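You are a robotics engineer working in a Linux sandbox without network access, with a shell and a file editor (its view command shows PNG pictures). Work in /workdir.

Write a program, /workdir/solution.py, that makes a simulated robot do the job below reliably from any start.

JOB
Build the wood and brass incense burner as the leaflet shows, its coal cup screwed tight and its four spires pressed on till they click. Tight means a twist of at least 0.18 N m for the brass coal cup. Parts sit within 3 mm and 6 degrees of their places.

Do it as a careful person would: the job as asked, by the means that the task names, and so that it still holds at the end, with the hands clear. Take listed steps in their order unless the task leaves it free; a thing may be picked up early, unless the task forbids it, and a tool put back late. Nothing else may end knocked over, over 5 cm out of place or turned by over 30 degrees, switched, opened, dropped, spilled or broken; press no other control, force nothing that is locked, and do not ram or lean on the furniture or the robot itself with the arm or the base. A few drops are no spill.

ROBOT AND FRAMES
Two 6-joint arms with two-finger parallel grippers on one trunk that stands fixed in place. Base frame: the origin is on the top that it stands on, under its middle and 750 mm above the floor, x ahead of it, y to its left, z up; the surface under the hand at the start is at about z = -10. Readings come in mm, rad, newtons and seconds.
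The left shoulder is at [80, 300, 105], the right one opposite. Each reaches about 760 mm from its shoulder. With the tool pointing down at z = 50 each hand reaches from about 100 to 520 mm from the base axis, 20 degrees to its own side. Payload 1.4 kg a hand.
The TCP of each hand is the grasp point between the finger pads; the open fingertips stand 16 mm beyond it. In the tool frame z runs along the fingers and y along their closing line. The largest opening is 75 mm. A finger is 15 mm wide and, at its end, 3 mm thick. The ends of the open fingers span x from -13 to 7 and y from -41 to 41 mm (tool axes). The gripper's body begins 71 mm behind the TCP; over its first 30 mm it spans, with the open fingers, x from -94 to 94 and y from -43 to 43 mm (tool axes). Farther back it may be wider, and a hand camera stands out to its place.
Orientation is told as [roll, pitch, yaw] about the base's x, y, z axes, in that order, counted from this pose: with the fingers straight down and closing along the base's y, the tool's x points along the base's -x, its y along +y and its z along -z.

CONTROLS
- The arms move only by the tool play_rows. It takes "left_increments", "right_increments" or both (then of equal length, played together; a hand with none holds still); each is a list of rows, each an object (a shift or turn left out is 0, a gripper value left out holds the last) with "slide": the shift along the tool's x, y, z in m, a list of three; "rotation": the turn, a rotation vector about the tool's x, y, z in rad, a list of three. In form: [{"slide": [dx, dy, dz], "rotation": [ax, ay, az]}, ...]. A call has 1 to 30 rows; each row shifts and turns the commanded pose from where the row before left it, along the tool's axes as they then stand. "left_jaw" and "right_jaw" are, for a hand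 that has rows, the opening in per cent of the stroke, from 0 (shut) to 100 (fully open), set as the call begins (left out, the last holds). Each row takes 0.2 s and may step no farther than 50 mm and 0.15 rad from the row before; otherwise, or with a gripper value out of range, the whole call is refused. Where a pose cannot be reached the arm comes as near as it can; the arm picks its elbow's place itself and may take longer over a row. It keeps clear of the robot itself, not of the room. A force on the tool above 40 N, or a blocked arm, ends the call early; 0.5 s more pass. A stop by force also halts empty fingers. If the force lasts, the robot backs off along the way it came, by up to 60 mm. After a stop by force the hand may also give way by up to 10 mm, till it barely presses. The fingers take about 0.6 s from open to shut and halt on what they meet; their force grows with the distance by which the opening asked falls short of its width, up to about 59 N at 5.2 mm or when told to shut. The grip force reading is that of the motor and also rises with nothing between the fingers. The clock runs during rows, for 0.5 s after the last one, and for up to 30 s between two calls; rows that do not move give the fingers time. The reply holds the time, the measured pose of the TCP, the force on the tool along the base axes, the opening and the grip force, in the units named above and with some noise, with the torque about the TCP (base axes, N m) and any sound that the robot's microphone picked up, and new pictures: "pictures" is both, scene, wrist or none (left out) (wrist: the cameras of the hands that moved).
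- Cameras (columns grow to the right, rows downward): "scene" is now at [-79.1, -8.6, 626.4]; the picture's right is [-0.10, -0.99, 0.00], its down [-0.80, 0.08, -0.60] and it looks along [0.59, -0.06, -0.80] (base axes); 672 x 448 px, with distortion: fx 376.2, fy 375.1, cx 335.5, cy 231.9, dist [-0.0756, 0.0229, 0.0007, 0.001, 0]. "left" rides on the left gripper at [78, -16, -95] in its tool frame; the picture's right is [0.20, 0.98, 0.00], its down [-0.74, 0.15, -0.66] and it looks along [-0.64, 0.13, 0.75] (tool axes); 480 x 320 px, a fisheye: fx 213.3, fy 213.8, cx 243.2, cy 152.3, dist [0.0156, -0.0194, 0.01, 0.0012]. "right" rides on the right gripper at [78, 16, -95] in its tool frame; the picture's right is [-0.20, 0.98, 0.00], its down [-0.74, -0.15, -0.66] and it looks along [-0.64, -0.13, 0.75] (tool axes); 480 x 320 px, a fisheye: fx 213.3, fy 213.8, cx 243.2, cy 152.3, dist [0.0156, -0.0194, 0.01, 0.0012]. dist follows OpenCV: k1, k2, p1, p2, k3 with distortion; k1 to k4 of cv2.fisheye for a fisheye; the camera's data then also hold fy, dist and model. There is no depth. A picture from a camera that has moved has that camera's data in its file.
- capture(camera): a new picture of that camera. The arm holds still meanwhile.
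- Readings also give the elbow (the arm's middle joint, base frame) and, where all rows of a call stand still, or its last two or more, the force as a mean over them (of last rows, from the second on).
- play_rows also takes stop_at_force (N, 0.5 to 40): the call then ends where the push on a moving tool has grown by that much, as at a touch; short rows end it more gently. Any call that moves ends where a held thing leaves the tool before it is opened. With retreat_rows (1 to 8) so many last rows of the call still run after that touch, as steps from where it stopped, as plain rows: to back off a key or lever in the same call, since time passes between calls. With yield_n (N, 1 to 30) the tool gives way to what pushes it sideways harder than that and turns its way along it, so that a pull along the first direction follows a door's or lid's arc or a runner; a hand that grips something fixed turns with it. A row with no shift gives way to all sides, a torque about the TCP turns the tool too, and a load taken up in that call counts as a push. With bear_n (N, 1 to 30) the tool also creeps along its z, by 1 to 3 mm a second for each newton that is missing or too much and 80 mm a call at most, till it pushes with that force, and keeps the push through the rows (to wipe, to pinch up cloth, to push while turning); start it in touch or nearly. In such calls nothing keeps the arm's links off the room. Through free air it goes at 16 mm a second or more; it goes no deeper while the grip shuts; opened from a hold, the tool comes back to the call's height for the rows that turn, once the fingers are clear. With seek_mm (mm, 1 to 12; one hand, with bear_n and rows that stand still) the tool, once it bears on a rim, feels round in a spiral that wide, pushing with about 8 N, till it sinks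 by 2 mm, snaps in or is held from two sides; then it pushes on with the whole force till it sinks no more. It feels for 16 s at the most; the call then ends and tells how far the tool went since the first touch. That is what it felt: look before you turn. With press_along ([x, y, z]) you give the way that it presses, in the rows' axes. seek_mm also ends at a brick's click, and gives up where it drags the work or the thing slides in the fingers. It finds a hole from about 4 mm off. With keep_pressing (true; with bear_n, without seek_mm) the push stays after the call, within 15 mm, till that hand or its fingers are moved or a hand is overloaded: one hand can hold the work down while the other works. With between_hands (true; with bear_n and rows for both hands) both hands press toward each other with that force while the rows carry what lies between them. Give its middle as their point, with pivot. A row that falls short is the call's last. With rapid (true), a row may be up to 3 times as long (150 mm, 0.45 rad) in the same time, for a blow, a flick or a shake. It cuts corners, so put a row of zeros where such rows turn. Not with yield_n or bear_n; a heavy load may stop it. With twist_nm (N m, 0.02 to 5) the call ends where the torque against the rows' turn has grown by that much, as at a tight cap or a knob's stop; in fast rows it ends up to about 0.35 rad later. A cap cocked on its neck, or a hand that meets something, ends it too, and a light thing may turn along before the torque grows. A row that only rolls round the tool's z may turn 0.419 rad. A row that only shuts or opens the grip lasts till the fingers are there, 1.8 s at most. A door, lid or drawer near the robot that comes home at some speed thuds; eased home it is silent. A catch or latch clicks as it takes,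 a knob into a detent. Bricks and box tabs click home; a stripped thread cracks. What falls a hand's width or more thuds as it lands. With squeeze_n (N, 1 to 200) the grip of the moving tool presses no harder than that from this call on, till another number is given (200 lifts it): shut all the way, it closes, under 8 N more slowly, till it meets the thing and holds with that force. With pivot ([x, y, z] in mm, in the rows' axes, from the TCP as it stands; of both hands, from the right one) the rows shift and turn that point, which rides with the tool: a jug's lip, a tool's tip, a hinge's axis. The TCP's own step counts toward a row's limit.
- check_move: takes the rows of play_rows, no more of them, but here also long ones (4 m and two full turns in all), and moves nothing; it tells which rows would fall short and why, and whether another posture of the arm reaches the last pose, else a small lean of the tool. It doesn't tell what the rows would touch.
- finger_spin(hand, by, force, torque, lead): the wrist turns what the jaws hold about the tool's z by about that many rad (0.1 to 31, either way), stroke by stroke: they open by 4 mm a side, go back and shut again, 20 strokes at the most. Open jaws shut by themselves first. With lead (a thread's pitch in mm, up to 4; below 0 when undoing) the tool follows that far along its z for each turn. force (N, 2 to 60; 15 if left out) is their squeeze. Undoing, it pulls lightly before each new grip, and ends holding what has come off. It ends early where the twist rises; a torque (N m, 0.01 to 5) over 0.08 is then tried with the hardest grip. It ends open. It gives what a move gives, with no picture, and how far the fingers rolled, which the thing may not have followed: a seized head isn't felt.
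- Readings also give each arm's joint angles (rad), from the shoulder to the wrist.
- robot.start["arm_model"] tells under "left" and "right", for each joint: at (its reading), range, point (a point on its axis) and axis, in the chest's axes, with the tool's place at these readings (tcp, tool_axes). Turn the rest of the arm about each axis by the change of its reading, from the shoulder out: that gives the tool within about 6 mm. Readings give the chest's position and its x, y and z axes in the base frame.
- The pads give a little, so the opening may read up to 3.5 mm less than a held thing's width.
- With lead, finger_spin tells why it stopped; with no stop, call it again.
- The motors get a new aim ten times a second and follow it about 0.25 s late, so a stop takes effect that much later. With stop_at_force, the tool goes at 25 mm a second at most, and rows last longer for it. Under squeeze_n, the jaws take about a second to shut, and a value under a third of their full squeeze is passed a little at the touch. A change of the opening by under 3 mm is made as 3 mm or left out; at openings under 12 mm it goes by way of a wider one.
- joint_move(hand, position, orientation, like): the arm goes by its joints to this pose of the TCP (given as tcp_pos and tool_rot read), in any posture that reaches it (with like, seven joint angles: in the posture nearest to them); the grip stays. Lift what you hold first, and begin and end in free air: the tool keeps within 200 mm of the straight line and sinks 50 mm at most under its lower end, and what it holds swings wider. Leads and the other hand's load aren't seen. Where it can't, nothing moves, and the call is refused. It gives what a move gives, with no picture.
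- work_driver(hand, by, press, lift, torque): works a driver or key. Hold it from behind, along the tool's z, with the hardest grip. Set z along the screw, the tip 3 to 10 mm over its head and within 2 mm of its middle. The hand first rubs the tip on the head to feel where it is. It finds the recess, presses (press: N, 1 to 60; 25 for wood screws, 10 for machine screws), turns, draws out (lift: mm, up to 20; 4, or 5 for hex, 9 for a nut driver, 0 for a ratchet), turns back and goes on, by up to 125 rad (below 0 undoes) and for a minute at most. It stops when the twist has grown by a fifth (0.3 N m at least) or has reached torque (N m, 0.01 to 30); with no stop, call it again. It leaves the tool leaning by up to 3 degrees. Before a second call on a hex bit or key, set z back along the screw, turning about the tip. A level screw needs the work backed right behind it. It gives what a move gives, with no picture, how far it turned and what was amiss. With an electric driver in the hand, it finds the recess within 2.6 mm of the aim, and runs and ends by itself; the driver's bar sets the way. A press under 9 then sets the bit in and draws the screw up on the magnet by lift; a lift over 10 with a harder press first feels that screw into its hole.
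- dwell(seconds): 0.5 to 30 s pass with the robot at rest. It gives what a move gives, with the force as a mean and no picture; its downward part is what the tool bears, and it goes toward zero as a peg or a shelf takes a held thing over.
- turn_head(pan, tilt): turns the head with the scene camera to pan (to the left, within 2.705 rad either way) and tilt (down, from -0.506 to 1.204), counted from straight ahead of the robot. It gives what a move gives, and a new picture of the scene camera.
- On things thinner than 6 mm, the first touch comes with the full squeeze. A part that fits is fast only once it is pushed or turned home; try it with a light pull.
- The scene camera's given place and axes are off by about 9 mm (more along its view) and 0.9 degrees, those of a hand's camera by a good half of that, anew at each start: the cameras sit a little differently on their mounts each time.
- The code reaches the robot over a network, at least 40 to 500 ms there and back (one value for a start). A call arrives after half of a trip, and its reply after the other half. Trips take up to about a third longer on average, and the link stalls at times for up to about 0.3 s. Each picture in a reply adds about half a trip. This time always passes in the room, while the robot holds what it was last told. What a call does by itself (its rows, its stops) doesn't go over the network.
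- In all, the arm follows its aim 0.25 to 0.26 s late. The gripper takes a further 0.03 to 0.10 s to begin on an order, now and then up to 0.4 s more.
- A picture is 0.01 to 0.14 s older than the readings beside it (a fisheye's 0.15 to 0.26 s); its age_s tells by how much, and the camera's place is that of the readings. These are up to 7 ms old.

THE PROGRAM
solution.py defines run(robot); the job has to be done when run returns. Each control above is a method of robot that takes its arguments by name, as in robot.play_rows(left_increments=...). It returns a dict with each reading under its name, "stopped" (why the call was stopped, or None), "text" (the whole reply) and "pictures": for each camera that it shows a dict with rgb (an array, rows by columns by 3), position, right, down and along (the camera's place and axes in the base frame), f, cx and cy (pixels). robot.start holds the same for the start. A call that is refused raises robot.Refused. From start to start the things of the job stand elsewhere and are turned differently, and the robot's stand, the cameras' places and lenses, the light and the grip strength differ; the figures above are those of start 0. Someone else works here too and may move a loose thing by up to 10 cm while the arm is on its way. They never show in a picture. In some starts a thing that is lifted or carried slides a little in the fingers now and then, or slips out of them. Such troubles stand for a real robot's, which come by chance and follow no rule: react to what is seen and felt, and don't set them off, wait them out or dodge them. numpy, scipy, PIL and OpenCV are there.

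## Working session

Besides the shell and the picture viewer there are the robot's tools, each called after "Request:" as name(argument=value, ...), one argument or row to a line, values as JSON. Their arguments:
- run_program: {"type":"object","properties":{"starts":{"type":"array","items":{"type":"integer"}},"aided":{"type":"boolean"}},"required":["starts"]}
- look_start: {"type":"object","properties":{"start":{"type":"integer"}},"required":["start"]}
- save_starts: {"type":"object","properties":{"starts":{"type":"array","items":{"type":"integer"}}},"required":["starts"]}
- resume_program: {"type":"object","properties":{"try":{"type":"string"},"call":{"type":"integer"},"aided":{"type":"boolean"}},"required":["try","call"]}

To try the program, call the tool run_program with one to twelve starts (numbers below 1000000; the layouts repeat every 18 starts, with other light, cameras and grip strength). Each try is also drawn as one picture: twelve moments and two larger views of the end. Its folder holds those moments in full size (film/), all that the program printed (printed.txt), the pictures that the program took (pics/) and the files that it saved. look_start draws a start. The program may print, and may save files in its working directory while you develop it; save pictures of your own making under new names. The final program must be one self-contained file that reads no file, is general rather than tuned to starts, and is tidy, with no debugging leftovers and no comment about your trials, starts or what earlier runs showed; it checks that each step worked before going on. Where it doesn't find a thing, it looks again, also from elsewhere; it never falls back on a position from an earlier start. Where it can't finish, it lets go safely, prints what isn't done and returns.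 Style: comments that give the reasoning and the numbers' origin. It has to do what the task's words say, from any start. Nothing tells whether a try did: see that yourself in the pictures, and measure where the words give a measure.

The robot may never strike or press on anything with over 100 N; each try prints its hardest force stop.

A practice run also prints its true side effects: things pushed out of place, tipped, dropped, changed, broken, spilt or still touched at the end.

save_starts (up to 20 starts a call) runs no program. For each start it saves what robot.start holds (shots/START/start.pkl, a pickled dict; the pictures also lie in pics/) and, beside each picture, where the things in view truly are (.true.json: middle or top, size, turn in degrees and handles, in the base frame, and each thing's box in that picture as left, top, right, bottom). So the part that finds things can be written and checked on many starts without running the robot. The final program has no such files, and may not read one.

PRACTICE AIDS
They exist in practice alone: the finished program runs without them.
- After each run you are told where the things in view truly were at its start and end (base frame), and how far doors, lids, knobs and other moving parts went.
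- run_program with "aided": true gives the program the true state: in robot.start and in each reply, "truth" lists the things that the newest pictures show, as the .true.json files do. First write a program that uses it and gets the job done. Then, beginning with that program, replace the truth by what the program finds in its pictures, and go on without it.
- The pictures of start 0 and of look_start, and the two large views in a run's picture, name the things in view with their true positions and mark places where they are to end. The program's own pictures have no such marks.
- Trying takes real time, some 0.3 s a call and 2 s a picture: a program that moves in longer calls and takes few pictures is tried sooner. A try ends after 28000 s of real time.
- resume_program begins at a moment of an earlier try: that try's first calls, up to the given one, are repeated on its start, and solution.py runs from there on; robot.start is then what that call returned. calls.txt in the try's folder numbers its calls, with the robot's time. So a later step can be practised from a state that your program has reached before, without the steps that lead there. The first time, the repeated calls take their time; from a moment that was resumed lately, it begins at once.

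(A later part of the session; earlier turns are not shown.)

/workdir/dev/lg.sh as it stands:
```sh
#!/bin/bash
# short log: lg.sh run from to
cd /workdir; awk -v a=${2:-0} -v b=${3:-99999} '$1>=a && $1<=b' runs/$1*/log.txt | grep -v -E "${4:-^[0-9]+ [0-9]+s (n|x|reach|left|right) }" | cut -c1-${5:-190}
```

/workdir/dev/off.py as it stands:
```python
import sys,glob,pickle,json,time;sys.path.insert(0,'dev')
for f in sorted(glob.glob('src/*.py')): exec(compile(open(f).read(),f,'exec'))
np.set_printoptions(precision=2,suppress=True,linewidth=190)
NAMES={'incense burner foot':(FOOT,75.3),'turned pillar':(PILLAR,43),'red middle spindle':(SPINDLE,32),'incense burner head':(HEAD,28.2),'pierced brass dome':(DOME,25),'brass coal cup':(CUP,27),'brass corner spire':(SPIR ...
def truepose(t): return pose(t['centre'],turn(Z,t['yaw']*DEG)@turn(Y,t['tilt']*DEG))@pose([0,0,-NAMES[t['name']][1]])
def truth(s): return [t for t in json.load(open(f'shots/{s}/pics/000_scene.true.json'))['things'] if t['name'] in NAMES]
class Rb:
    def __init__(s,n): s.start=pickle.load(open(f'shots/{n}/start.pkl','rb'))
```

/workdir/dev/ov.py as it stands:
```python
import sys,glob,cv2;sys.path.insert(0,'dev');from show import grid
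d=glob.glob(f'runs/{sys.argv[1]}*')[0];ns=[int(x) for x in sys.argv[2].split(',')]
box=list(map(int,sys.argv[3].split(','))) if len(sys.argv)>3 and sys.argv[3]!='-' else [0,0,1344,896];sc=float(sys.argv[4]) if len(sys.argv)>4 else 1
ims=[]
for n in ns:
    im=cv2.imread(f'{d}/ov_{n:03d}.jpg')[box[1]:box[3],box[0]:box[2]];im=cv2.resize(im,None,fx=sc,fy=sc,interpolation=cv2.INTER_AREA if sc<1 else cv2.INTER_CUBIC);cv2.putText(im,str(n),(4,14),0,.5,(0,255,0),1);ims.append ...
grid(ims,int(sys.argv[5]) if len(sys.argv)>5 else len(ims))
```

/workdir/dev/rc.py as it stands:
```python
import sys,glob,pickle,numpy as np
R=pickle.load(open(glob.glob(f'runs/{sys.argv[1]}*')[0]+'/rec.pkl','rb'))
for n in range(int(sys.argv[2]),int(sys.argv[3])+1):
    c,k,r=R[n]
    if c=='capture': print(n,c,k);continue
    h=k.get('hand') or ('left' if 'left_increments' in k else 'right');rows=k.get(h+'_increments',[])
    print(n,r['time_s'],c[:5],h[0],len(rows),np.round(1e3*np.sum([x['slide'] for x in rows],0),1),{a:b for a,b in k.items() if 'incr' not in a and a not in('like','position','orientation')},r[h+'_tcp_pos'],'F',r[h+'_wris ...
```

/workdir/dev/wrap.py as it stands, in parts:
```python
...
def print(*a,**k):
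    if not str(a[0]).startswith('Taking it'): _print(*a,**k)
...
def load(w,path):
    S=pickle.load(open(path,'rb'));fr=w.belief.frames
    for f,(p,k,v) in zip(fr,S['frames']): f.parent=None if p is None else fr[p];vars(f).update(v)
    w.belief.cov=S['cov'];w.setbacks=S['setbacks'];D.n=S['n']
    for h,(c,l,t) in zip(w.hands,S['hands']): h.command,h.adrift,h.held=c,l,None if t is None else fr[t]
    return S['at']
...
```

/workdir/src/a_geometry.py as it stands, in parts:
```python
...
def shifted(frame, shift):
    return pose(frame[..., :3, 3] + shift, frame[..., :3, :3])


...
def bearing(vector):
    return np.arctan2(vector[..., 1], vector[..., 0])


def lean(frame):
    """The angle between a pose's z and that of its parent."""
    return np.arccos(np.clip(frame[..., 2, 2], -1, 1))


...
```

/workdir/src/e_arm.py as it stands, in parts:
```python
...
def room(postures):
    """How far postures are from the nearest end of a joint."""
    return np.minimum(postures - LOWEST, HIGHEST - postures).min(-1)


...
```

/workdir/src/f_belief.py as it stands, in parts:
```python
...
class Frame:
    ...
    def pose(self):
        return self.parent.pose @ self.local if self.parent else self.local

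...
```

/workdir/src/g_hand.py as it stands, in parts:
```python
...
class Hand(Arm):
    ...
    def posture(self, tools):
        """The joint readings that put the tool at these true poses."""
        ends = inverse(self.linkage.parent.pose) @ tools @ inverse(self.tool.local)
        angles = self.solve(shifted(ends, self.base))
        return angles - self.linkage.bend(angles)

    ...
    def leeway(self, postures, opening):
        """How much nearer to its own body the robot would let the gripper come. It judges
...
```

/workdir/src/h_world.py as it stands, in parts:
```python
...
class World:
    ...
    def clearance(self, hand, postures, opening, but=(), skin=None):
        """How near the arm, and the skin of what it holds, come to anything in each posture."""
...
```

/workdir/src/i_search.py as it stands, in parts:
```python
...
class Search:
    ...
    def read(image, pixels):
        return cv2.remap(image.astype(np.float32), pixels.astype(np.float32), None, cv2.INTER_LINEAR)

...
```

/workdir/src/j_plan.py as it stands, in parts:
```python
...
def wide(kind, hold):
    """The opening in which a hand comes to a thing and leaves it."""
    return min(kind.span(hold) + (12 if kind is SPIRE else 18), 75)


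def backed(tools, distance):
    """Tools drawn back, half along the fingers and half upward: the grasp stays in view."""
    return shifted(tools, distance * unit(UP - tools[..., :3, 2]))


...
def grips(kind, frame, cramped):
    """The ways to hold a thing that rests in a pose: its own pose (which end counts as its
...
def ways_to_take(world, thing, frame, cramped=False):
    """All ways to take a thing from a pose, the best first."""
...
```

```bash
cd /workdir && python3 - <<'EOF'
import glob,re,collections
S=collections.defaultdict(list)
for d in sorted(glob.glob('runs/03[0-9]*')+glob.glob('runs/040*')):
    try: L=open(d+'/log.txt').read().split('\n')
    except: continue
    t=None;last=None
    for l in L:
        if ' grasp ' in l and 'pilla' in l: t=round(float(l.split()[6])/5)*5
        if 'upright?' in l: last=l
        if ' sits pilla' in l or 'MISHAP' in l:
            if last:
                sd=re.search(r'sd \[([^\]]*)\]',last)[1].split();tr=re.findall(r', (\d+)',last.split('true')[1])
                S[t].append(f"{max(map(float,sd[3:5])):.1f}/{tr[0] if tr else '-'}");last=None
for t in sorted(S,key=lambda x:x or 0): print(t,*S[t])
EOF
bash dev/lg.sh 040_start50 60 132 '^[0-9]+ [0-9]+s +(n|x|left|right) ' 170
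```

```text
20 0.5/0 0.5/0 0.7/1 0.5/1
30 0.6/0 0.7/0 0.6/1 0.7/0 0.6/0 0.6/0 0.6/0 0.6/1 0.6/1 0.6/0 0.6/0 0.6/0 0.6/1 0.9/1 0.6/0 0.6/0 0.5/0 0.6/0 0.5/0 0.6/0 0.8/1 0.7/0 0.6/0 0.6/1 0.6/0 0.6/0 0.7/0 0.7/0 0.7/0 0.7/0 0.8/0 0.8/1 0.6/0 0.7/0 0.6/1 0.7/0 0.5/1 0.6/0 0.7/0 0.6/0
35 0.6/0
40 0.8/1 0.7/0 0.6/1 0.9/4
65 0.7/179
62 104s reach 3 [-0.9 0.3 0.2] push [ 0.4 0.7 -0.8]
63 106s grasp right pilla2 tilt 41.96 push [ 0.3 0.5 -1.1] tz -11 10 F [ 0.7 -0.2 -1.4] w 16.6
65 108s   pic17 r: pilla2+72(0.4,-0.1)
65 108s place right pilla2 
66 114s TRUE pill(423,129,111 y-133 t1)
68 115s   pic18 r: foot+81(9.1,3.8) spind+69(0.5,-1.0) pilla2+92(0.1,0.1)
69 115s   pic19 s: foot+89(0.1,0.2) pilla2+96(0.5,0.1)
71 118s reach 2 [-0.2 -0.5 2. ] push [ 0.3 -0.1 -0.2]
72 118s   pic20 r: foot+85(0.3,-0.1) spind+46(0.1,-0.2) pilla2+88(0.1,0.1)
76 123s reach 4 [0.5 0.1 0.6] push [-0.5 -0.2 0.8]
76 123s lower off [-0.3 -0.4 14.4] [-0. -0.2 0.1] push [-0.5 -0.2 0.8] tz -62 0 F [-1.4 -2.2 -0.9] w 16.6 sd [1.1 1.1 1.1 0.7 0.4 2.3]
87 138s lowered None off [-0.6 1.2 0.9] [ 0.2 -0. 0.1] push [ 0.4 0.3 -2.5] tz 6 20 F [0.6 1.6 0.3] w 16.6
88 138s   pic21 r: foot+87(1.8,0.5) spind+54(0.1,-0.2) pilla2+86(0.0,0.1)
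88 138s upright? [-0.1 0.1 2.1] 0.98 sd [0.3 0.5 0.4 0.7 0.3 2.3] push [ 0.4 0.3 -2.5] true [(81.0, 1)]
96 147s TRUE spin(397,89,79 y-172 t0)
96 147s reach 8 [1.4 0.2 0.1] push [-0.8 -0.8 -1.9]
97 147s   pic22 r: foot+81(2.3,-1.4) spind+56(0.1,-0.3) pilla2+88(0.1,-0.0)
97 147s upright? [-0.1 -0.2 2.7] 1.43 sd [0.3 0.6 0.3 0.8 0.4 2.3] push [-0.8 -0.8 -1.9] true [(81.0, 2)]
98 149s TRUE foot(396,88,68 y1 t0)
98 149s reach 1 [-0.3 0.2 -0.2] push [-0.7 -0.7 -2. ]
99 149s   pic23 r: foot+55(2.2,-0.8) spind+62(0.1,-0.3) pilla2+92(0.1,0.0)
99 149s upright? [-0.2 -0.2 3.6] 1.88 sd [0.3 0.6 0.3 0.8 0.4 2.3] push [-0.7 -0.7 -2. ] true [(82.0, 2)]
100 150s TRUE spin(395,87,80 y-173 t1)
103 153s TRUE foot(393,84,68 y0 t0) spin(392,84,79 y-173 t0)
107 157s reach 8 [1. 2.2 1.8] push [ 0.1 0.9 -3.2]
108 157s   pic24 r: foot+89(4.6,-4.4) spind+57(0.1,-0.2) pilla2+84(0.2,-0.4)
108 157s upright? [1.3 4.8 2.1] 0.88 sd [0.5 1. 0.4 1. 0.4 2.3] push [ 0.1 0.9 -3.2] true [(81.0, 5)]
111 161s TRUE foot(390,82,68 y0 t0) spin(389,82,79 y-174 t0)
116 165s reach 8 [0.8 1.1 0.2] push [-0.9 0.2 -2.3]
117 165s   pic25 r: foot+38(2.6,0.3) spind-22 pilla2+86(0.0,-0.0)
117 165s upright? [-0.1 -0.2 4.5] 0.65 sd [0.3 0.6 0.4 0.9 0.4 2.3] push [-0.9 0.2 -2.3] true [(81.0, 4)]
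123 171s TRUE foot(387,81,68 y-1 t0)
125 173s reach 8 [0.8 0.8 0.5] push [-1. 0.1 -2.4]
126 175s TRUE pill(419,111,79 y-136 t4) spin(386,81,79 y-175 t0)
127 176s TRUE pill(419,109,79 y-122 t0)
129 178s   pic26 r: foot+76(3.4,-2.4) pilla2+93(2.1,0.2) spind+44(0.3,-0.4)
129 178s sits pilla2 True [-0.9 -0.8 1.4] 0.64
129 178s ADVANCE pillar
129 178s plan pilla3 left 0.27 None 1.03
```

```bash
cd /workdir && cat > solution.py <<'EOF'
import numpy as np
from scipy.spatial.transform import Rotation as Ro
def P(r): return [(t['centre'],t['tilt']) for t in r['truth'] if t['name']=='turned pillar']
def run(robot):
    z=[{'slide':[0,0,0]}]
    R=Ro.from_euler('xyz',robot.start['left_tool_rot']).as_matrix()@np.diag([-1,1,-1])
    tot=np.zeros(3);Z=87
    def sh(v):
        tot[:]+=v
        return robot.play_rows(left_increments=[{'slide':(R.T@np.array(v)/1000).round(4).tolist()}]+z)
    for k in range(12):
        x,y=np.cos(k*2.4),np.sin(k*2.4)
        r=robot.play_rows(left_increments=z*5,left_jaw=0);c0=np.array(P(r)[0][0])
        for i in range(10):
            if P(r)[0][1]>=2: break
            r=sh([.7*x,.7*y,.5*(Z-P(r)[0][0][2])])
        print(f'z{P(r)[0][0][2]:.0f}t{P(r)[0][1]}',end='>')
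        r=robot.play_rows(left_increments=z*3,left_jaw=14.5/.75)
        r=robot.play_rows(left_increments=z*4,left_jaw=17.9/.75);print(f'[{r["left_grip_width"]} {r["left_grasp_force"]} z{P(r)[0][0][2]:.0f}t{P(r)[0][1]}]',end='>')
        r=robot.play_rows(left_increments=z*3,left_jaw=48);d=np.array(P(r)[0][0])-c0;print(f'{np.hypot(*d[:2]):.0f}',end=' ')
        if P(r)[0][1]>10: return
        sh(-tot);tot[:]=0
EOF
```

```text
(no output)
```

Request:
resume_program(
  try="040_start38",
  call=165,
  aided=true,
)

```text
start 38: the program ran to its end; ended at 268 s after 13 calls; force stops 0; side effects: none; picture: runs/046_start38/film.png
truly, at the start (base frame, mm): incense burner foot middle [428.0, -143.0, 74.0], turned 141.0 degrees; turned pillar middle [362.0, 153.0, 51.0], turned -120.0 degrees; turned pillar middle [336.0, 108.0, 51.0], turned -120.0 degrees; turned pillar middle [317.0, 179.0, 51.0], turned -120.0 degrees; turned pillar middle [291.0, 134.0, 51.0], turned -120.0 degrees; red middle spindle middle [429.0, 222.0, 31.0], turned 26.0 degrees; incense burner head middle [223.0, -119.0, 27.0], turned -140.0 degrees; pierced brass dome middle [355.0, -340.0, 24.0], turned 133.0 degrees; brass coal cup middle [496.0, -365.0, 26.0], turned 179.0 degrees; brass corner spire middle [116.0, 221.0, 6.0], turned -45.0 degrees; brass corner spire middle [182.0, 229.0, 6.0], turned -96.0 degrees; brass corner spire middle [309.0, 40.0, 6.0], turned 145.0 degrees; brass corner spire middle [207.0, 99.0, 6.0], turned 38.0 degrees; pillar holder middle [327.0, 144.0, 9.0], turned -120.0 degrees; leaflet middle [599.0, 186.0, 132.0], turned -90.0 degrees; tin of brass polish middle [705.0, -492.0, 13.0], turned -77.0 degrees
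truly, at the end (base frame, mm): incense burner foot middle [431.0, -142.0, 74.0], turned 144.0 degrees; turned pillar middle [536.0, -80.0, 10.0], turned -143.0 degrees; turned pillar middle [433.0, -184.0, 86.0], turned -53.0 degrees; turned pillar middle [317.0, 179.0, 51.0], turned -120.0 degrees; turned pillar middle [434.0, -162.0, 62.0], turned -91.0 degrees; red middle spindle middle [431.0, -142.0, 85.0], turned -21.0 degrees; incense burner head middle [223.0, -119.0, 27.0], turned -140.0 degrees; pierced brass dome middle [355.0, -340.0, 24.0], turned 133.0 degrees; brass coal cup middle [496.0, -365.0, 26.0], turned 179.0 degrees; brass corner spire middle [116.0, 221.0, 6.0], turned -45.0 degrees; brass corner spire middle [182.0, 229.0, 6.0], turned -96.0 degrees; brass corner spire middle [309.0, 40.0, 6.0], turned 145.0 degrees; brass corner spire middle [207.0, 99.0, 6.0], turned 38.0 degrees; pillar holder middle [327.0, 144.0, 9.0], turned -120.0 degrees; leaflet middle [599.0, 186.0, 132.0], turned -90.0 degrees
z87t2>[18.2 0.5 z86t2]>88
```

```bash
cd /workdir && python3 dev/ov.py 040_start50 17,20,21,22 150,0,810,640 0.9 2
```

```text
(no output)
```

View /workdir/v/a.png

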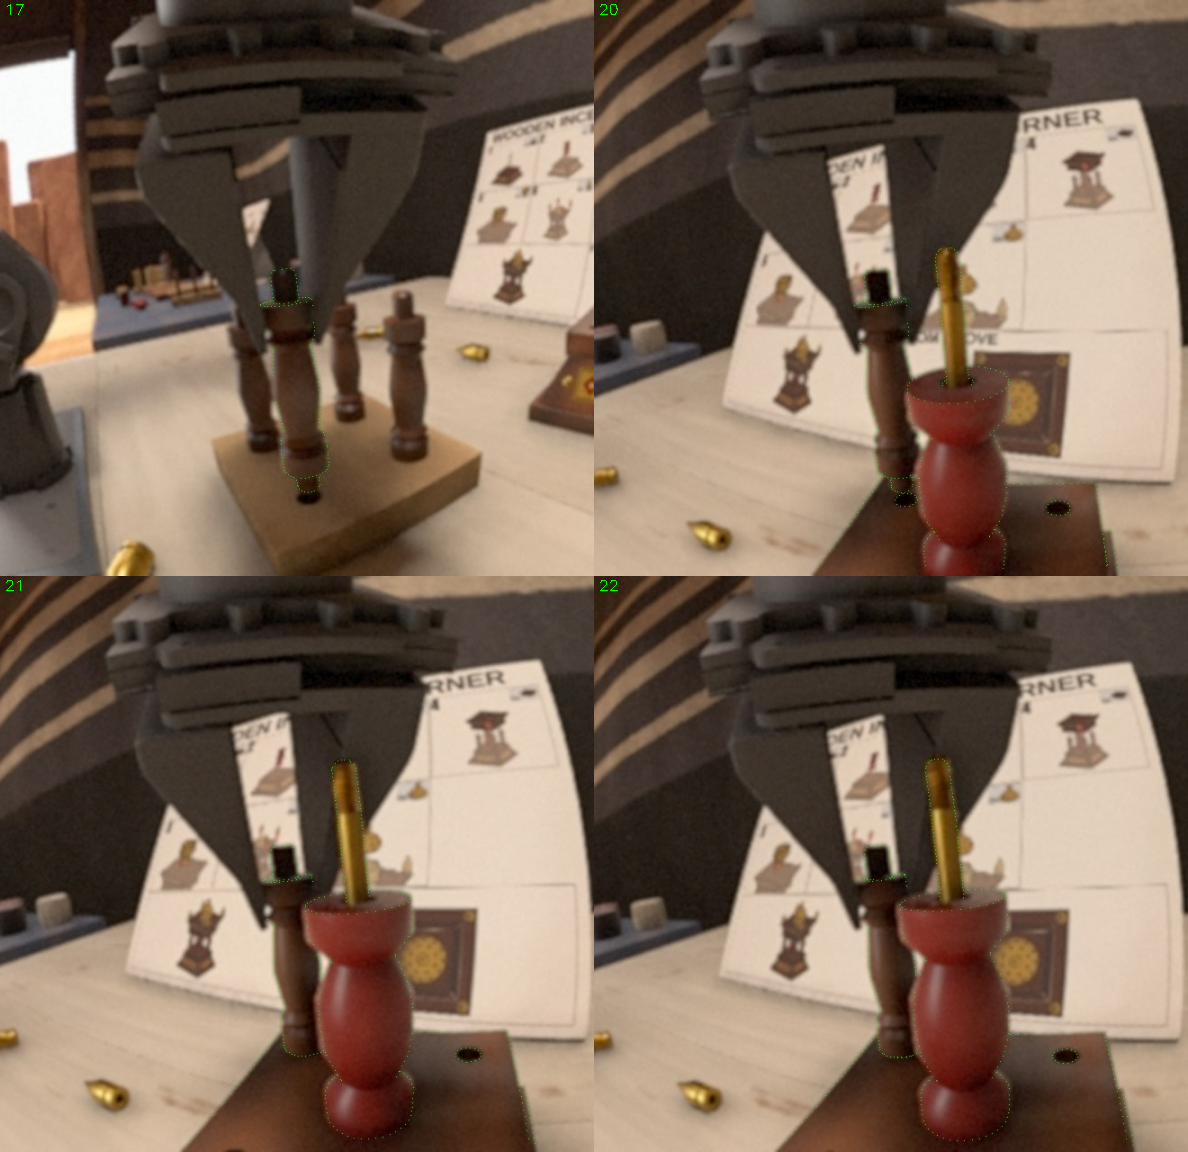

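```bash
cd /workdir && cat > dev/ck.py <<'EOF'
exec(open('dev/off.py').read())
KINDS=[k for k,_ in NAMES.values()]
def ck(run,n):
    d=glob.glob(f'runs/{run}*')[0]
    class R: start=pickle.load(open(d+'/start.pkl','rb'))
    w=Job(R);S=pickle.load(open(f'{d}/ck_{n}.pkl','rb'));fr=w.belief.frames
    for f,(p,k,v) in zip(fr,S['frames']): f.parent=None if p is None else fr[p];vars(f).update(v)
    w.belief.cov=S['cov'];w.setbacks=S['setbacks']
    for h,(c,l,t) in zip(w.hands,S['hands']): h.command,h.adrift,h.held=c,l,None if t is None else fr[t];h.read=c
    return w
EOF
cat > /tmp/t.py <<'EOF'
exec(open('dev/ck.py').read())
def why(w,th):
    print(th.kind.name,th.middle,lean(th.pose)/DEG,bearing(th.pose[:3,2])/DEG)
    rows=[]
    for h in w.hands:
        for end,hold,tools,cost in grips(th.kind,th.pose,True):
            st=np.array([tools,backed(tools,20),backed(tools,50),shifted(tools,25*UP)]);P=h.posture(st);op=wide(th.kind,hold)
            sp=room(P).min(0);lw=h.leeway(P,op).min(0);cl=w.clearance(h,P,op,[th]).min(0)
            for i in range(len(tools)):
                if sp[i]>0: rows.append((cl[i],lw[i],sp[i],h.side,cost,180-lean(tools[i])/DEG,*P[0,i]))
    rows.sort(reverse=True);print(np.array(rows[:8]))
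    ways=ways_to_take(w,th,th.pose,True);print([round(x.cost,1) for x in ways])
    return ways
w=ck('040_start43',298);why(w,w.all(CUP)[0]);[why(w,s) for s in w.all(SPIRE)[:2]];why(w,w.all(DOME)[0])
w=ck('040_start38',713);why(w,[s for s in w.all(SPIRE) if not s.fitted][0])
EOF
OMP_NUM_THREADS=1 python3 /tmp/t.py
```

```text
coal cup [ 128.23 -182.41   17.98] 71.00222680873398 174.62395991868263
[[-6.54 -6.54  0.17 -1.    1.82 13.    0.97 -0.22  2.43  1.14 -0.08 -1.13]
 [-8.49 -8.49  0.23 -1.    0.11 13.    0.67 -0.25  2.5   1.07  0.18 -0.81]
 [-8.49 -8.49  0.15 -1.    1.92 18.31  0.8  -0.08  2.39  1.16  0.06 -0.97]
 [-8.99 -8.99  0.23 -1.    2.24 28.87  0.41 -0.09  2.51  1.06  0.42 -0.45]
 [-9.49 -9.49  0.18 -1.    0.42 26.    0.55 -0.02  2.43  1.12  0.29 -0.65]
 [-9.49 -9.49  0.16 -1.    2.77 40.78  0.38  0.18  2.41  1.14  0.48 -0.31]
 [-9.49 -9.49  0.11 -1.    2.24 28.87  0.66  0.1   2.34  1.2   0.18 -0.83]
 [-9.5  -9.5   0.26 -1.    0.    0.    0.84 -0.45  2.55  1.05  0.02 -1.  ]]
[]
spire [  59.64 -105.46    1.64] 90.00842153787796 -81.56131018933881
[[22.02 24.55  0.09 -1.    2.42 26.    1.35 -0.13  2.4   1.05  0.46  1.91]
 [22.02 24.27  0.42  1.    2.42 26.   -1.51  0.54  1.55  0.93 -0.45 -1.46]
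 [20.75 20.75  0.41  1.    2.11 13.   -1.61  0.55  1.51  0.95 -0.22 -1.37]
 [19.02 19.02  0.35 -1.    2.11 13.    1.56 -0.23  2.46  0.95  0.26  1.67]
 [17.8  17.8   0.28  1.    2.11 13.   -1.6   0.59  1.46  1.06  0.22  1.76]
 [17.72 23.71  0.43 -1.    2.    0.    1.34 -0.17  2.44  0.87  0.03 -1.25]
 [17.72 20.11  0.38  1.    2.    0.   -1.5   0.57  1.52  0.98 -0.01  1.66]
 [17.57 17.57  0.41 -1.    2.    0.    1.78 -0.23  2.49  0.89  0.04  1.45]]
[np.float64(2.3), np.float64(2.4), np.float64(2.4), np.float64(2.4), np.float64(2.5), np.float64(2.5), np.float64(2.5), np.float64(2.5), np.float64(2.6), np.float64(2.7), np.float64(2.7), np.float64(2.8), np.float64(2.8), np.float64(2.8), np.float64(2.8), np.float64(3.0), np.float64(3.3), np.float64(3.3), np.float64(3.5), np.float64(3.5), np.float64(3.6), np.float64(3.8), np.float64(3.8), np.float64(3.9)]
spire [70.1  48.77  1.66] 89.98816303316681 -78.74049528031344
[[11.5  11.5   0.31 -1.    2.11 13.    1.31  0.5   1.71  1.04  0.23 -1.16]
 [ 7.5  12.51  0.18 -1.    2.42 26.    1.23  0.63  1.6   1.16  0.42 -1.04]
 [ 6.51  6.51  0.25 -1.    1.82 13.    1.46  0.57  1.54  1.1   0.25  0.26]
 [ 3.99  3.99  0.54 -1.    1.92 18.31  1.42  0.37  1.82  0.8   0.32  0.24]
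 [ 3.2   3.2   0.03 -1.    0.11 13.    1.57  0.73  1.31  1.32 -0.01  0.13]
 [ 1.61  1.61  0.4  -1.    2.    0.    1.41  0.4   1.8   0.95  0.03 -1.27]
 [ 1.12  1.12  0.27  1.    2.95 39.   -1.26  0.06  2.26  0.83 -0.68 -1.7 ]
 [ 0.94  3.39  0.13 -1.    3.92 18.31  1.54  0.54  1.57  1.21 -0.24 -1.4 ]]
[np.float64(2.8), np.float64(3.2), np.float64(4.0), np.float64(4.3), np.float64(6.3), np.float64(8.0)]
dome [ 149.25 -194.42   10.51] 119.02300048942536 -85.25198962060999
[[-3.6   5.5   0.24 -1.    2.24 28.87  0.35 -0.38  2.6   1.04  0.52  1.21]
 [-5.6   5.5   0.28 -1.    1.92 18.31  0.6  -0.31  2.54  1.02  0.33  0.98]
 [-6.37 -6.37  0.17 -1.    1.82 13.    0.32 -0.33  2.59  1.13  0.07 -1.86]
 [-6.46  6.5   0.27 -1.    1.82 13.    0.79 -0.17  2.47  1.03  0.18  0.81]
 [-7.38 -1.07  0.72  1.    2.24 28.87 -1.33  0.76  1.21  0.65 -0.27 -0.02]
 [-7.97  3.14  0.13 -1.    0.95 39.    1.23  0.36  2.25  1.18 -0.23  0.29]
 [-8.5  -8.5   0.21 -1.    1.92 18.31  0.05 -0.33  2.64  1.08  0.23 -1.6 ]
 [-8.78 15.14  0.22 -1.    1.92 18.31  0.94  0.01  2.37  1.09  0.05  0.68]]
[]
spire [119.29 223.01   5.11] 90.01591186567913 -39.42914022902565
[[ -3.49  -3.49   0.08   1.     0.95  39.    -0.78   0.35   2.25   1.24  -0.05   0.13]
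 [ -4.49  -4.49   0.17   1.     0.42  26.    -0.78   0.1    2.38   1.15  -0.04   0.15]
 [ -7.49  -7.49   0.07  -1.     0.95  39.     1.22   0.82   1.38   0.7    0.6   -1.99]
 [ -8.53  -6.97   0.73  -1.     1.69  52.     1.28   0.77   1.36   0.57   0.79   0.97]
 [ -9.36  -9.36   0.14   1.     3.82  13.    -0.5   -0.36   2.59   1.17   0.04   1.46]
 [ -9.38  -9.38   0.21   1.     1.92  18.31  -1.    -0.12   2.47   1.1    0.13   0.43]
 [-10.5  -10.5    0.15   1.     3.92  18.31  -0.23  -0.25   2.58   1.15  -0.1    1.2 ]
 [-12.86 -12.86   0.09   1.     3.92  18.31  -0.8   -0.37   2.57   1.22   0.19   1.75]]
[]
```

```bash
cd /workdir && python3 dev/ov.py 040_start43 4,22 300,300,1200,896 0.7 2; cp v/a.png v/b.png; cat src/i_search.py
```

```text
# --------------------------------------------------------------------------------------
# Search: finding things on the table by their colours and silhouettes.
# --------------------------------------------------------------------------------------

# A tint is the pair of logarithms of red over green and green over blue. The table's stays
# under 0.12, in shadow too. Each material's points its own way, within these degrees.
HUES = {RED: (-5, 14), WOOD: (-30, 38), BEECH: (54, 58), BRASS: (65, 82)}
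Sighting = collections.namedtuple('Sighting', 'score thing frame')


class Search:
    """Goes over one picture for the things whose places are not known."""

    def __init__(self, world, view, camera):
        self.world, self.view, self.camera = world, view, camera
        tint = -np.diff(np.log(view.colour + 0.04))
        self.hue, self.depth = bearing(tint) / DEG, norm(tint)
        self.mask()

    def mask(self):
        """Make the maps to match against. What arms or known things cover has no say in them."""
        grid = np.mgrid[:self.view.size[0]:2, :self.view.size[1]:2].T + 0.5
        pixels = grid.reshape(-1, 2)
        owner = trace(self.world.scene(self.camera), self.view.rays(pixels))[2]
        free = ((owner < 0) & self.view.shows(pixels, 0)).reshape(grid.shape[:2])
        self.free = cv2.erode(cv2.resize(free.astype(np.float32), self.view.size), None)
        # Dark wood pales where it shines, and the table has light stains: light needs more tint.
        light = self.view.colour[..., 1]
        self.coloured = (self.free * (abs(self.hue - 25) < 75)
                         * np.clip(self.depth / 0.12 / (0.3 + light) - 1, 0, 1))
        self.bare = self.free * (self.depth < 0.2) * (light > DARK)
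        # A pixel votes 1 for its own material and about 0 for another. The table votes -1,
        # but a grey that is too dark for it may be sheen on wood, and abstains.
        pale = (self.free - self.coloured) * np.clip((light - 0.3) / 0.15, 0, 1)
        self.votes = {}
        for material, hues in HUES.items():
            likeness = np.exp(-((self.hue - np.clip(self.hue, *hues)) / 11) ** 2)
            self.votes[material] = self.coloured * (1.1 * likeness - 0.1) - pale

    def pixels(self, points):
        """Where points, given in the table's frame, appear."""
        return self.view.pixels(apply(self.camera.sees(self.world.table), points))

    @staticmethod
    def read(image, pixels):
        return cv2.remap(image.astype(np.float32), pixels.astype(np.float32), None, cv2.INTER_LINEAR)

    def patches(self, image, height, radius, count=8):
        """The places in reach where a map, laid flat at a height, has a patch of some size."""
        x, y = np.mgrid[-200:900:4, -900:900:4]
        places = np.stack([x, y, np.full(x.shape, height)], -1)
        flat, bare = (self.read(each, self.pixels(places)) for each in (image, self.bare))
        peaks = cv2.GaussianBlur(flat, (0, 0), radius / 6) - cv2.GaussianBlur(flat, (0, 0), radius / 3)
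        found = ((peaks == ndimage.maximum_filter(peaks, 7)) & (peaks > 0.05)
                 & (cv2.GaussianBlur(bare, (0, 0), radius / 2) > 0.25)
                 & (np.hypot(x - 60, abs(y) - 300) < 750))
        return places[found][np.argsort(-peaks[found])[:count]]

    def find_leaflet(self, leaflet):
        """Its pictures are darker than the paper 45 mm to either side of each. It has to be
        found before the parts, or they might be taken for them."""
        best, most = None, 0.17
        offsets = np.mgrid[-20:21:5, -20:21:5, :1].reshape(3, -1, 1).transpose(1, 2, 0)
        for place in self.patches(self.coloured, LEAFLET_PRINT[0, 2], 35, 30):
            axes = turn(Z, bearing(place) + np.arange(-150, -29, 3) * DEG)
            frames = (pose(place + offsets, axes) @ pose(-LEAFLET_PRINT[0])).reshape(-1, 4, 4)
            left, *inked, right = (self.read(self.view.colour[..., 2], self.pixels(
                apply(frames, LEAFLET_PRINT + [x, 0, 0]))) for x in (-45, -12, 0, 12, 45))
            scores = np.clip(np.minimum(left, right) - inked, 0, 0.4).mean((0, 2))
            if scores.max() > most:
                best, most = frames[scores.argmax()], scores.max()
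        if best is not None:
            self.adopt(leaflet, best)

    def match(self, thing, frame):
        """Slide the silhouette of a thing, with all that it carries, to where it fits best."""
        seen = self.camera.sees(self.world.table) @ frame
        family = [(other.kind, seen @ thing.sees(other)) for other in self.world.stock
                  if other.rides_on(thing)]
        corners = np.vstack([self.view.pixels(apply(at, kind.skin)) for kind, at in family])
        low, high = corners.min(0), corners.max(0)
        step = max(0.7, (high - low).max() / 32)
        size = ((high - low) / step).astype(int)
        grid = low + step * np.mgrid[-16:size[0] + 17, -16:size[1] + 17].T
        inner = grid[9:-9, 9:-9]
        _, material, owner = (a.reshape(inner.shape[:2]) for a in trace(
            [(kind.shape, at) for kind, at in family], self.view.rays(inner.reshape(-1, 2))))
        gap = ndimage.distance_transform_edt(owner < 0)
        inside, rim = gap == 0, (gap > 1.5 / step) & (gap < 5.5)

        def total(image, where):
            return cv2.matchTemplate(self.read(image, grid), where.astype(np.float32), cv2.TM_CCORR)

        scores = (sum(total(self.votes[m], material == m) for m in np.unique(material[inside]))
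                  - total(self.coloured, rim) / 2)
        best = np.unravel_index(scores.argmax(), scores.shape)
        shown = total(self.free, inside)[best]
        # It has to be mostly in view, of the right colours, and mostly surrounded by our table.
        if (shown <= 0.7 * inside.sum() or scores[best] < 0.3 * shown
                or total(self.bare, rim)[best] < 0.55 * rim.sum()):
            return None
        middle = apply(frame, thing.kind.body.middle)
        eye = self.world.table.sees(self.camera)
        ray = eye[:3, :3] @ self.view.rays([self.pixels(middle) + step * np.subtract(best[::-1], 9)])[0]
        distance = (middle[2] - eye[2, 3]) / ray[2]
        return Sighting(scores[best] * (step * distance / self.view.focal[0]) ** 2, thing,
                        shifted(frame, eye[:3, 3] + distance * ray - middle))

    def sightings(self, thing):
        kind, table, scene = thing.kind, self.camera.sees(self.world.table), self.world.scene(self.camera)
        for rest in kind.rests:
            headings = SPINS[::2] if rest else SPINS[:6] if kind.body.square else SPINS[:1]
            # A square thing is taken to have turned least, so that its load stays where it is.
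            frames = kind.resting(rest, bearing(thing.local[:3, 0]) + headings - 45 * DEG)
            height = apply(frames[0], kind.body.middle)[2]
            for place in self.patches(np.maximum(self.votes[kind.body.material], 0), height,
                                      0.6 * kind.body.extent):
                found = [self.match(thing, frame) for frame in shifted(frames, place * [1, 1, 0])]
                # Silhouettes of kindred shapes differ by a tenth, so the edges have a say too.
                for score, _, frame in sorted(filter(None, found), key=lambda s: -s.score)[:3]:
                    spread = restated(variances([4, 4, 0.5], [0.5, 0.5, 10]),
                                      inverse(frame) @ pose(apply(frame, kind.body.middle)))
                    fit = Fit(self.view, [(kind.shape, table @ frame)] + scene, spread)
                    yield Sighting(score * (0.3 + fit.quality) * (1 if rest == kind.rests[0] else 0.8),
                                   thing, frame)

    def find_parts(self):
        """Give each patch to the kind that explains most of it."""
        lost = {thing.kind: thing for thing in self.world.stock
                if not thing.parent and thing.kind is not LEAFLET}
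        sightings = [sighting for thing in lost.values() for sighting in self.sightings(thing)]
        count = len(self.world.things)
        for _, like, frame in sorted(sightings, key=lambda sighting: -sighting.score):
            thing = next((thing for thing in self.world.all(like.kind) if not thing.parent), None)
            # The patch may be taken by now, and each find corrects the camera's pose a little.
            sighting = thing and self.match(thing, frame)
            if sighting:
                self.adopt(thing, sighting.frame)
        if len(self.world.things) > count:  # that may have freed the outline of a neighbour
            self.find_parts()

    def adopt(self, thing, frame):
        """Put a thing on the table where the picture shows it, unless its edges disagree."""
        world, last = self.world, thing.local
        thing.put(world.table, frame, variances(0.15, 0.15))
        thing.loosen(thing.level(50, 30))
        thing.slack = thing.level(10, 8)
        shown, weights = self.camera.sees(thing), np.linalg.cholesky(inverse(thing.level(3, 8, 50))).T
        world.belief.tie(self.camera, thing, lambda seen: weights @ motion(shown, seen))
        if world.see(self.view, self.camera, thing) == 0:
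            thing.parent, thing.local = None, last
        self.mask()
```

View /workdir/v/b.png

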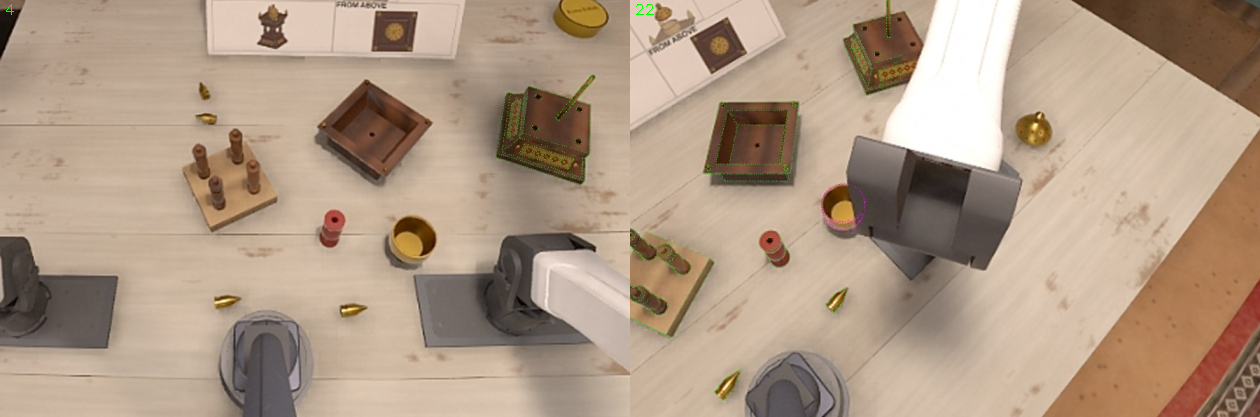

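```bash
cd /workdir && bash dev/lg.sh 040_start38 484 512 'zzz' 200; echo; bash dev/lg.sh 040_start51 618 680 'zzz' 200; echo;  bash dev/lg.sh 040_start42 496 514 'zzz' 200
```

```text
484 766s   pic93 s: foot+89(0.3,-0.2) head+82(0.4,-0.2) pilla1+85(0.1,-0.0) cup+70(0.2,-0.0)
484 766s ADVANCE spire
484 766s plan spire1 left 1.36 None 0.47
489 780s   pic94 l: holde+93(1.7,1.2) spire0-42 spire1-12
489 780s MISHAP the spire is not where it was
489 780s DISENGAGE
492 785s   pic95 l: holde+86(0.7,0.1) spire0+45(0.8,0.3) spire2+98(1.3,0.6) spire1+93(0.7,-0.1)
492 785s adopt spire1 [188.2 231.5 7.3] 90 True
493 787s   pic96 s:
493 787s ADVANCE spire
493 787s plan spire1 left 1.56 None 0.54
496 790s   pic97 l: holde+90(0.5,-0.1) spire0-51 spire1+91(0.2,0.1)
498 792s   pic98 l: holde+92(0.3,0.0) spire0-36 spire1+83(0.6,0.1)
500 794s   pic99 l: holde+84(0.6,0.3) spire0+97(2.3,1.2) spire1+84(0.4,0.0)
506 801s MISHAP the left hand met something on its way
506 801s DISENGAGE
508 805s ADVANCE spire
508 805s plan spire1 left 1.59 None 0.46
511 808s   pic100 l: holde+79(3.2,-1.5) spire0+100(6.3,-1.9) spire1+90(0.9,0.3)

618 1101s x (2,) off [ 0.6 -0.5 -0.1] [ 0.1 -0. -0. ] push [-0. 0.1 -2.1] tz -8 -30 F [-0.7 0.4 -3.3] w 13.9
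621 1105s   pic119 r: head+96(0.3,0.4) cup+69(0.0,0.1) spire0+63(0.2,0.1) spire2+96(0.1,0.0)
621 1105s ADVANCE spire
621 1105s plan spire1 right 5.8 [288.5 0. 7.3] 0.32
624 1114s   pic120 r: holde+88(1.2,0.4) spire1+75(1.1,0.8)
626 1117s   pic121 r: holde+96(0.4,-0.1) spire1+63(6.5,-13.6)
626 1117s MISHAP the spire needs another grip
626 1117s DISENGAGE
627 1121s ADVANCE spire
627 1121s plan spire1 left 2.3 None 0.05
632 1137s   pic122 l: holde+89(1.6,-0.9) spire1+95(15.0,0.1)
632 1137s MISHAP the spire needs another grip
632 1137s DISENGAGE
633 1140s ADVANCE spire
633 1140s plan spire1 right 6.61 [293.3 -11.7 7.3] 0.51
639 1158s   pic123 r: holde+92(0.9,0.4) spire1+76(0.5,0.4)
641 1161s   pic124 r: holde+95(0.4,0.1) spire1+61(0.1,0.0)
643 1164s   pic125 r: holde+86(0.2,0.3) spire1+69(5.1,-14.8)
643 1164s MISHAP the spire needs another grip
643 1164s DISENGAGE
645 1170s ADVANCE spire
645 1170s plan spire1 left 2.5 None 0.06
650 1186s   pic126 l: holde+86(0.8,-0.4) spire1+95(15.4,0.2)
650 1186s MISHAP the spire needs another grip
650 1186s DISENGAGE
651 1190s ADVANCE spire
651 1190s plan spire1 left 6.5 [305. 121.5 7.3] 2.0
654 1194s   pic127 l: holde+90(0.5,-0.2) spire1+97(0.3,0.1)
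656 1197s   pic128 l: holde+85(0.8,-0.0) spire1+95(0.0,0.1)
658 1199s   pic129 l: holde+84(1.1,-0.1) spire1+96(0.4,-0.2)
662 1204s MISHAP the left hand met something on its way
662 1204s DISENGAGE
664 1208s ADVANCE spire
664 1208s plan spire1 left 6.71 [211.7 11.7 7.3] 2.38
667 1213s   pic130 l: holde+89(0.3,-0.2) spire1+97(0.1,0.1)
669 1216s   pic131 l: holde+87(0.4,-0.1) spire1+97(0.1,0.1)
671 1218s   pic132 l: holde+78(0.3,-0.1) spire1+95(0.1,-0.1)
675 1223s reach 4 [-0.4 1.1 -0.4] push [-1.4 2.8 -4.5]
676 1226s grasp left spire1 tilt 115.71 push [-1.4 2.1 -4.6] tz -12 40 F [-0.9 2. -2.5] w 14.1
678 1228s   pic133 l: spire1+82(0.1,-0.1)
678 1228s place left spire1 table
679 1236s TRUE spir(190,4,29 y-178 t92)

498 917s   pic111 l: foot+88(0.5,0.3) head+85(0.3,0.4) pilla2+91(0.0,-0.0) pilla3+0(0.0,-0.0) cup+85(0.1,-0.1) spire1+85(0.3,-0.0)
498 917s ADVANCE spire
498 917s plan spire0 right 2.89 None 0.27
504 936s   pic112 r: spire0+100(9.8,1.6)
506 939s   pic113 r: spire0+100(0.6,-0.6)
508 942s   pic114 r: spire0+97(0.6,-0.5)
510 944s MISHAP the right hand met something on its way
510 944s DISENGAGE
512 949s ADVANCE spire
512 949s plan spire0 right 3.28 None 0.23
```

```bash
cd /workdir && python3 dev/rc.py 040_start38 499 507 | cut -c1-150; python3 dev/rc.py 040_start42 507 511| cut -c1-150;  python3 dev/rc.py 040_start51 657 663| cut -c1-150; bash dev/lg.sh 040_start39 655 690 zzz;  python3 dev/rc.py 040_start39 664 669| cut -c1-150; grep -h "grasp .* spire" runs/040*/log.txt | awk '{print}' | sed -E 's/.*tilt ([0-9]+).*push (\[[^]]*\]).*/\1\2/' | tr '\n' ' '
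```

```text
499 794.5 play_ l 4 [ 0.2 -0.3 19.7] {} [180.2, 240.8, 16.8] F [-0.8, -1.4, -0.5] T [0.02, 0.04, -0.04] w 26.7 0.1 
500 capture {'camera': 'left'}
501 796.2 play_ l 1 [-2.   1.   1.4] {} [180.3, 240.0, 16.2] F [-1.3, 1.2, 4.0] T [-0.02, -0.01, -0.02] w 26.7 0.1 
502 797.2 play_ l 1 [-1.1  0.9  0.8] {} [180.7, 240.5, 16.1] F [-0.8, 0.3, 4.9] T [-0.04, -0.05, 0.03] w 26.7 0.1 
503 798.1 play_ l 1 [-1.6  0.5  0.7] {} [180.4, 239.8, 16.1] F [-2.4, 0.5, 8.1] T [-0.08, -0.17, -0.03] w 26.4 0.1 
504 799.1 play_ l 1 [-0.9  0.8  0.7] {} [180.6, 240.2, 16.1] F [-0.9, -1.6, 6.5] T [-0.03, -0.12, -0.01] w 26.4 0.2 
505 800.0 play_ l 1 [-1.3  0.5  0.7] {} [180.2, 239.5, 16.1] F [-1.2, 0.0, 6.4] T [-0.01, -0.17, 0.09] w 26.4 0.1 
506 801.0 play_ l 1 [-0.6  0.9  0.7] {} [180.5, 239.5, 16.1] F [-0.6, 2.1, 5.1] T [-0.05, 0.09, -0.03] w 26.7 0.8 
507 802.9 play_ l 5 [0. 0. 0.] {'left_jaw': 59.6} [187.2, 237.9, 16.6] F [2.0, 0.0, 5.7] T [0.05, 0.21, 0.04] w 44.6 0.1 
507 941.5 play_ r 4 [-7.3  1.  18.2] {} [48.6, 86.1, 21.7] F [1.3, -1.7, 6.8] T [0.03, -1.07, -0.45] w 26.1 0.0 
508 capture {'camera': 'right'}
509 943.4 play_ r 1 [-0.6  0.9  3.7] {} [48.5, 87.1, 21.5] F [0.6, -4.0, 7.6] T [-0.12, -0.99, -0.25] w 26.1 0.0 
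510 944.5 play_ r 1 [-0.7 -0.1  3.3] {} [48.4, 87.2, 21.5] F [2.7, -4.5, 11.4] T [-0.04, -1.36, -0.56] w 25.9 0.1 
511 947.0 play_ r 5 [0. 0. 0.] {'right_jaw': 58.53333333333333} [48.8, 84.7, 22.5] F [1.3, -2.8, 4.6] T [0.02, -0.63, -0.32] w 44.2 0.0 
657 1199.1 play_ l 4 [-7.4  0.7 20.3] {} [169.2, 212.4, 18.5] F [0.1, -0.8, 0.0] T [0.01, 0.07, 0.02] w 26.9 0.2 
658 capture {'camera': 'left'}
659 1201.0 play_ l 1 [2.3 0.  2. ] {} [169.0, 213.2, 18.0] F [-1.6, -1.1, 3.2] T [-0.04, -0.06, -0.08] w 26.7 0.1 
660 1202.1 play_ l 1 [ 1.9 -0.3  1.3] {} [168.5, 212.9, 18.0] F [0.5, -2.0, 5.1] T [-0.02, -0.05, -0.05] w 26.9 0.2 
661 1203.2 play_ l 1 [1.8 0.3 1.2] {} [168.6, 213.2, 18.0] F [2.3, -2.7, 3.8] T [-0.03, -0.06, -0.03] w 26.9 0.1 
662 1204.4 play_ l 1 [1.7 0.  1.1] {} [168.5, 213.4, 18.0] F [1.0, -2.7, 4.5] T [-0.12, -0.07, 0.13] w 26.9 0.1 
663 1206.4 play_ l 5 [0. 0. 0.] {'left_jaw': 59.86666666666667} [172.8, 216.4, 18.6] F [2.6, -0.2, 4.1] T [-0.08, 0.01, 0.05] w 44.7 0.0 
657 952s   pic145 l: holde+71(1.7,-0.8) spire0+97(0.7,0.2)
657 952s ADVANCE spire
657 952s plan spire0 left 1.33 None 0.15
661 963s   pic146 l: holde+87(4.2,0.9) spire0+95(2.2,1.4)
663 965s   pic147 l: holde+81(1.2,0.2) spire0+98(0.6,-0.2)
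665 966s   pic148 l: holde+78(0.9,0.1) spire0+88(0.5,-0.4)
668 969s MISHAP the left hand met something on its way
668 969s DISENGAGE
670 973s ADVANCE spire
670 973s plan spire0 left 1.48 None 0.13
673 975s   pic149 l: holde+89(1.9,0.4) spire0+94(0.7,0.5)
675 977s   pic150 l: holde+81(0.6,0.1) spire0+97(0.3,0.0)
677 978s   pic151 l: holde+77(0.8,0.1) spire0+90(0.6,-0.5)
677 978s reach 0 [-0.2 0.1 -1.6] push [-0. -0.3 -2.4]
678 981s grasp left spire0 tilt 90.01 push [-0.1 -0.4 -2.3] tz 5 -10 F [-1.1 -1.8 -4.4] w 13.6
680 983s   pic152 l: spire0+95(0.6,-0.3)
680 983s place left spire0 
681 991s TRUE spir(353,-84,331 y110 t8)
682 995s TRUE spir(327,-180,199 y107 t0)
684 996s   pic153 l: head+96(3.4,-1.1) pilla1+62(0.1,0.0) cup+92(0.1,-0.1) spind+69(0.1,-0.0) spire1+92(0.3,0.1) spire0+64(0.1,-0.1)
685 996s   pic154 s: foot+87(0.5,0.2) head+85(0.1,0.1) cup-0 spire2+95(0.1,0.1)
690 1002s reach 5 [ 0.2 -0.6 -1.6] push [-0.4 0.4 0.2]
664 966.5 play_ l 4 [-0.8  0.6 21.9] {} [308.8, 176.8, 9.5] F [1.1, -0.8, 9.1] T [0.22, -0.08, 0.01] w 26.2 0.2 
665 capture {'camera': 'left'}
666 967.6 play_ l 1 [0.5 1.  2.1] {} [308.4, 176.6, 9.4] F [0.2, -0.5, 6.5] T [0.15, -0.04, 0.02] w 26.0 0.1 
667 968.4 play_ l 1 [0.1 0.8 2. ] {} [308.9, 177.0, 9.3] F [1.6, -0.5, 8.7] T [0.15, 0.06, -0.05] w 26.2 0.1 
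668 969.2 play_ l 1 [0.8 0.9 1.9] {} [308.4, 176.6, 9.4] F [1.5, 0.2, 8.9] T [0.15, 0.05, -0.07] w 26.2 0.0 
669 971.0 play_ l 5 [0. 0. 0.] {'left_jaw': 58.93333333333334} [314.2, 171.6, 10.0] F [1.5, 0.4, 8.3] T [0.14, -0.02, 0.0] w 44.0 0.1 
77[-0. -0.6 -1.3] 30[-0.3 -0.3 0.6] 51[ 0.5 0.1 -1.1] 64[ 0.7 -0.3 -1.8] 30[0. 0. 0.1] 90[ 0. -0.5 -1.8] 30[ 0.1 -0. -0.2] 90[ 0.3 0.3 -4. ] 30[-0.1 -0.1 0.2] 89[-0.1 -0.6 -2.2] 30[-0.1 -0.3 0.5] 90[ 0.5 -0.1 -1.5] 29[-0.1 0.1 0.2] 89[-0. 0.1 -1.3] 90[-0. -0.1 -0.9] 30[ 0.1 -0.1 -0.3] 90[-0.6 -0.4 -1.7] 29[-0.1 0.3 0. ] 90[-0.2 -0.6 -2.3] 90[-0.1 -0.4 -2.3] 30[-0.3 -0. 0.5] 116[ 0. 0.5 -1.2] 89[-0.5 -1.1 -2.9] 30[-0.3 -0. 0.5] 89[-0.2 -0.2 -2.1] 29[-0.1 0.2 0.3] 50[ 1.2 0.6 -1.4] 90[ 0.4 0.4 -4.7] 76[-0.6 -2.3 -4.6] 29[-0.4 -0.1 0.3] 89[-0.2 -1. -2.3] 30[ 0.6 0.2 -1. ] 90[ 0.2 0.1 -1.3] 30[-0. 0.4 0.3] 51[-1.6 1. -2.2] 116[ 0.4 -0.1 -1.6] 77[-0.4 -1. -2.3] 55[ 0.3 -0.5 -0.5] 51[ 0.4 -1.5 -1.8] 63[ 2.1 -0.7 -2.5] 30[ 0.4 -0. -0.9] 90[-0.5 -0. -4.3] 30[-0. 0.1 -0.1] 89[ 0.4 0.4 -1.7] 30[ 0.3 0.2 -1.2] 89[ 0.1 0.3 -2.5] 29[-0.1 0.1 0.3] 116[ 0.3 -0.2 -1.8] 90[-0.4 0.4 -2.4] 39[ 0.1 -0. -0.3] 90[-0.1 0.1 -2.6] 29[ 0.4 -0.3 -0.8] 76[ 0.6 -0.1 -1.2] 30[ 0. 0.1 -0. ] 64[ 1.3 0. -1.7] 39[ 0.2 0. -0.7] 63[ 0.4 -0.1 -0.9] 29[ 0. -0.1 0. ] 77[-0. -0.5 -1. ] 30[ 0.1 0. -0.6] 102[-0.1 -0.2 -1.7] 30[-0.1 0.2 0.2] 77[ 0.4 -0.4 -2.4] 90[ 0.1 -0.1 -1.3] 29[ 0.5 0.1 -0.8] 90[-0.2 -0.5 -1.4] 30[-0.2 -0. 0. ] 89[-0.1 0.5 -3.9] 29[-0.1 -0. -0.3] 90[-0. -0.1 -1.3] 29[ 0.2 0.2 -1. ] 90[-0.1 -0.1 -2.3] 30[ 0.3 0.1 -0.8] 50[ 0.7 -0.5 -1.8] 76[ 0.1 -0.4 -0.8] 29[ 0.3 0. -0.9] 63[ 0.4 -0.1 -1.5] 30[ 0.1 0. -0.3] 83[-0.3 0.8 -1.8] 89[-0.2 0. -2. ] 40[ 0.1 0.3 -0.8] 76[ 0.5 -0.4 -2.1] 29[-0.1 0.2 0.2] 90[-0.2 0.3 -1.5] 29[ 0.1 0.1 -0.3] 89[-0.1 -0.2 -1.6] 30[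 0.1 0.1 -0.5] 89[ 0.4 -0.4 -2.3] 29[-0.1 -0. -0.3] 115[-1.4 2.1 -4.6] 76[ 0.2 -0. -1.5] 40[ 0.1 -0.3 -0.6] 
```

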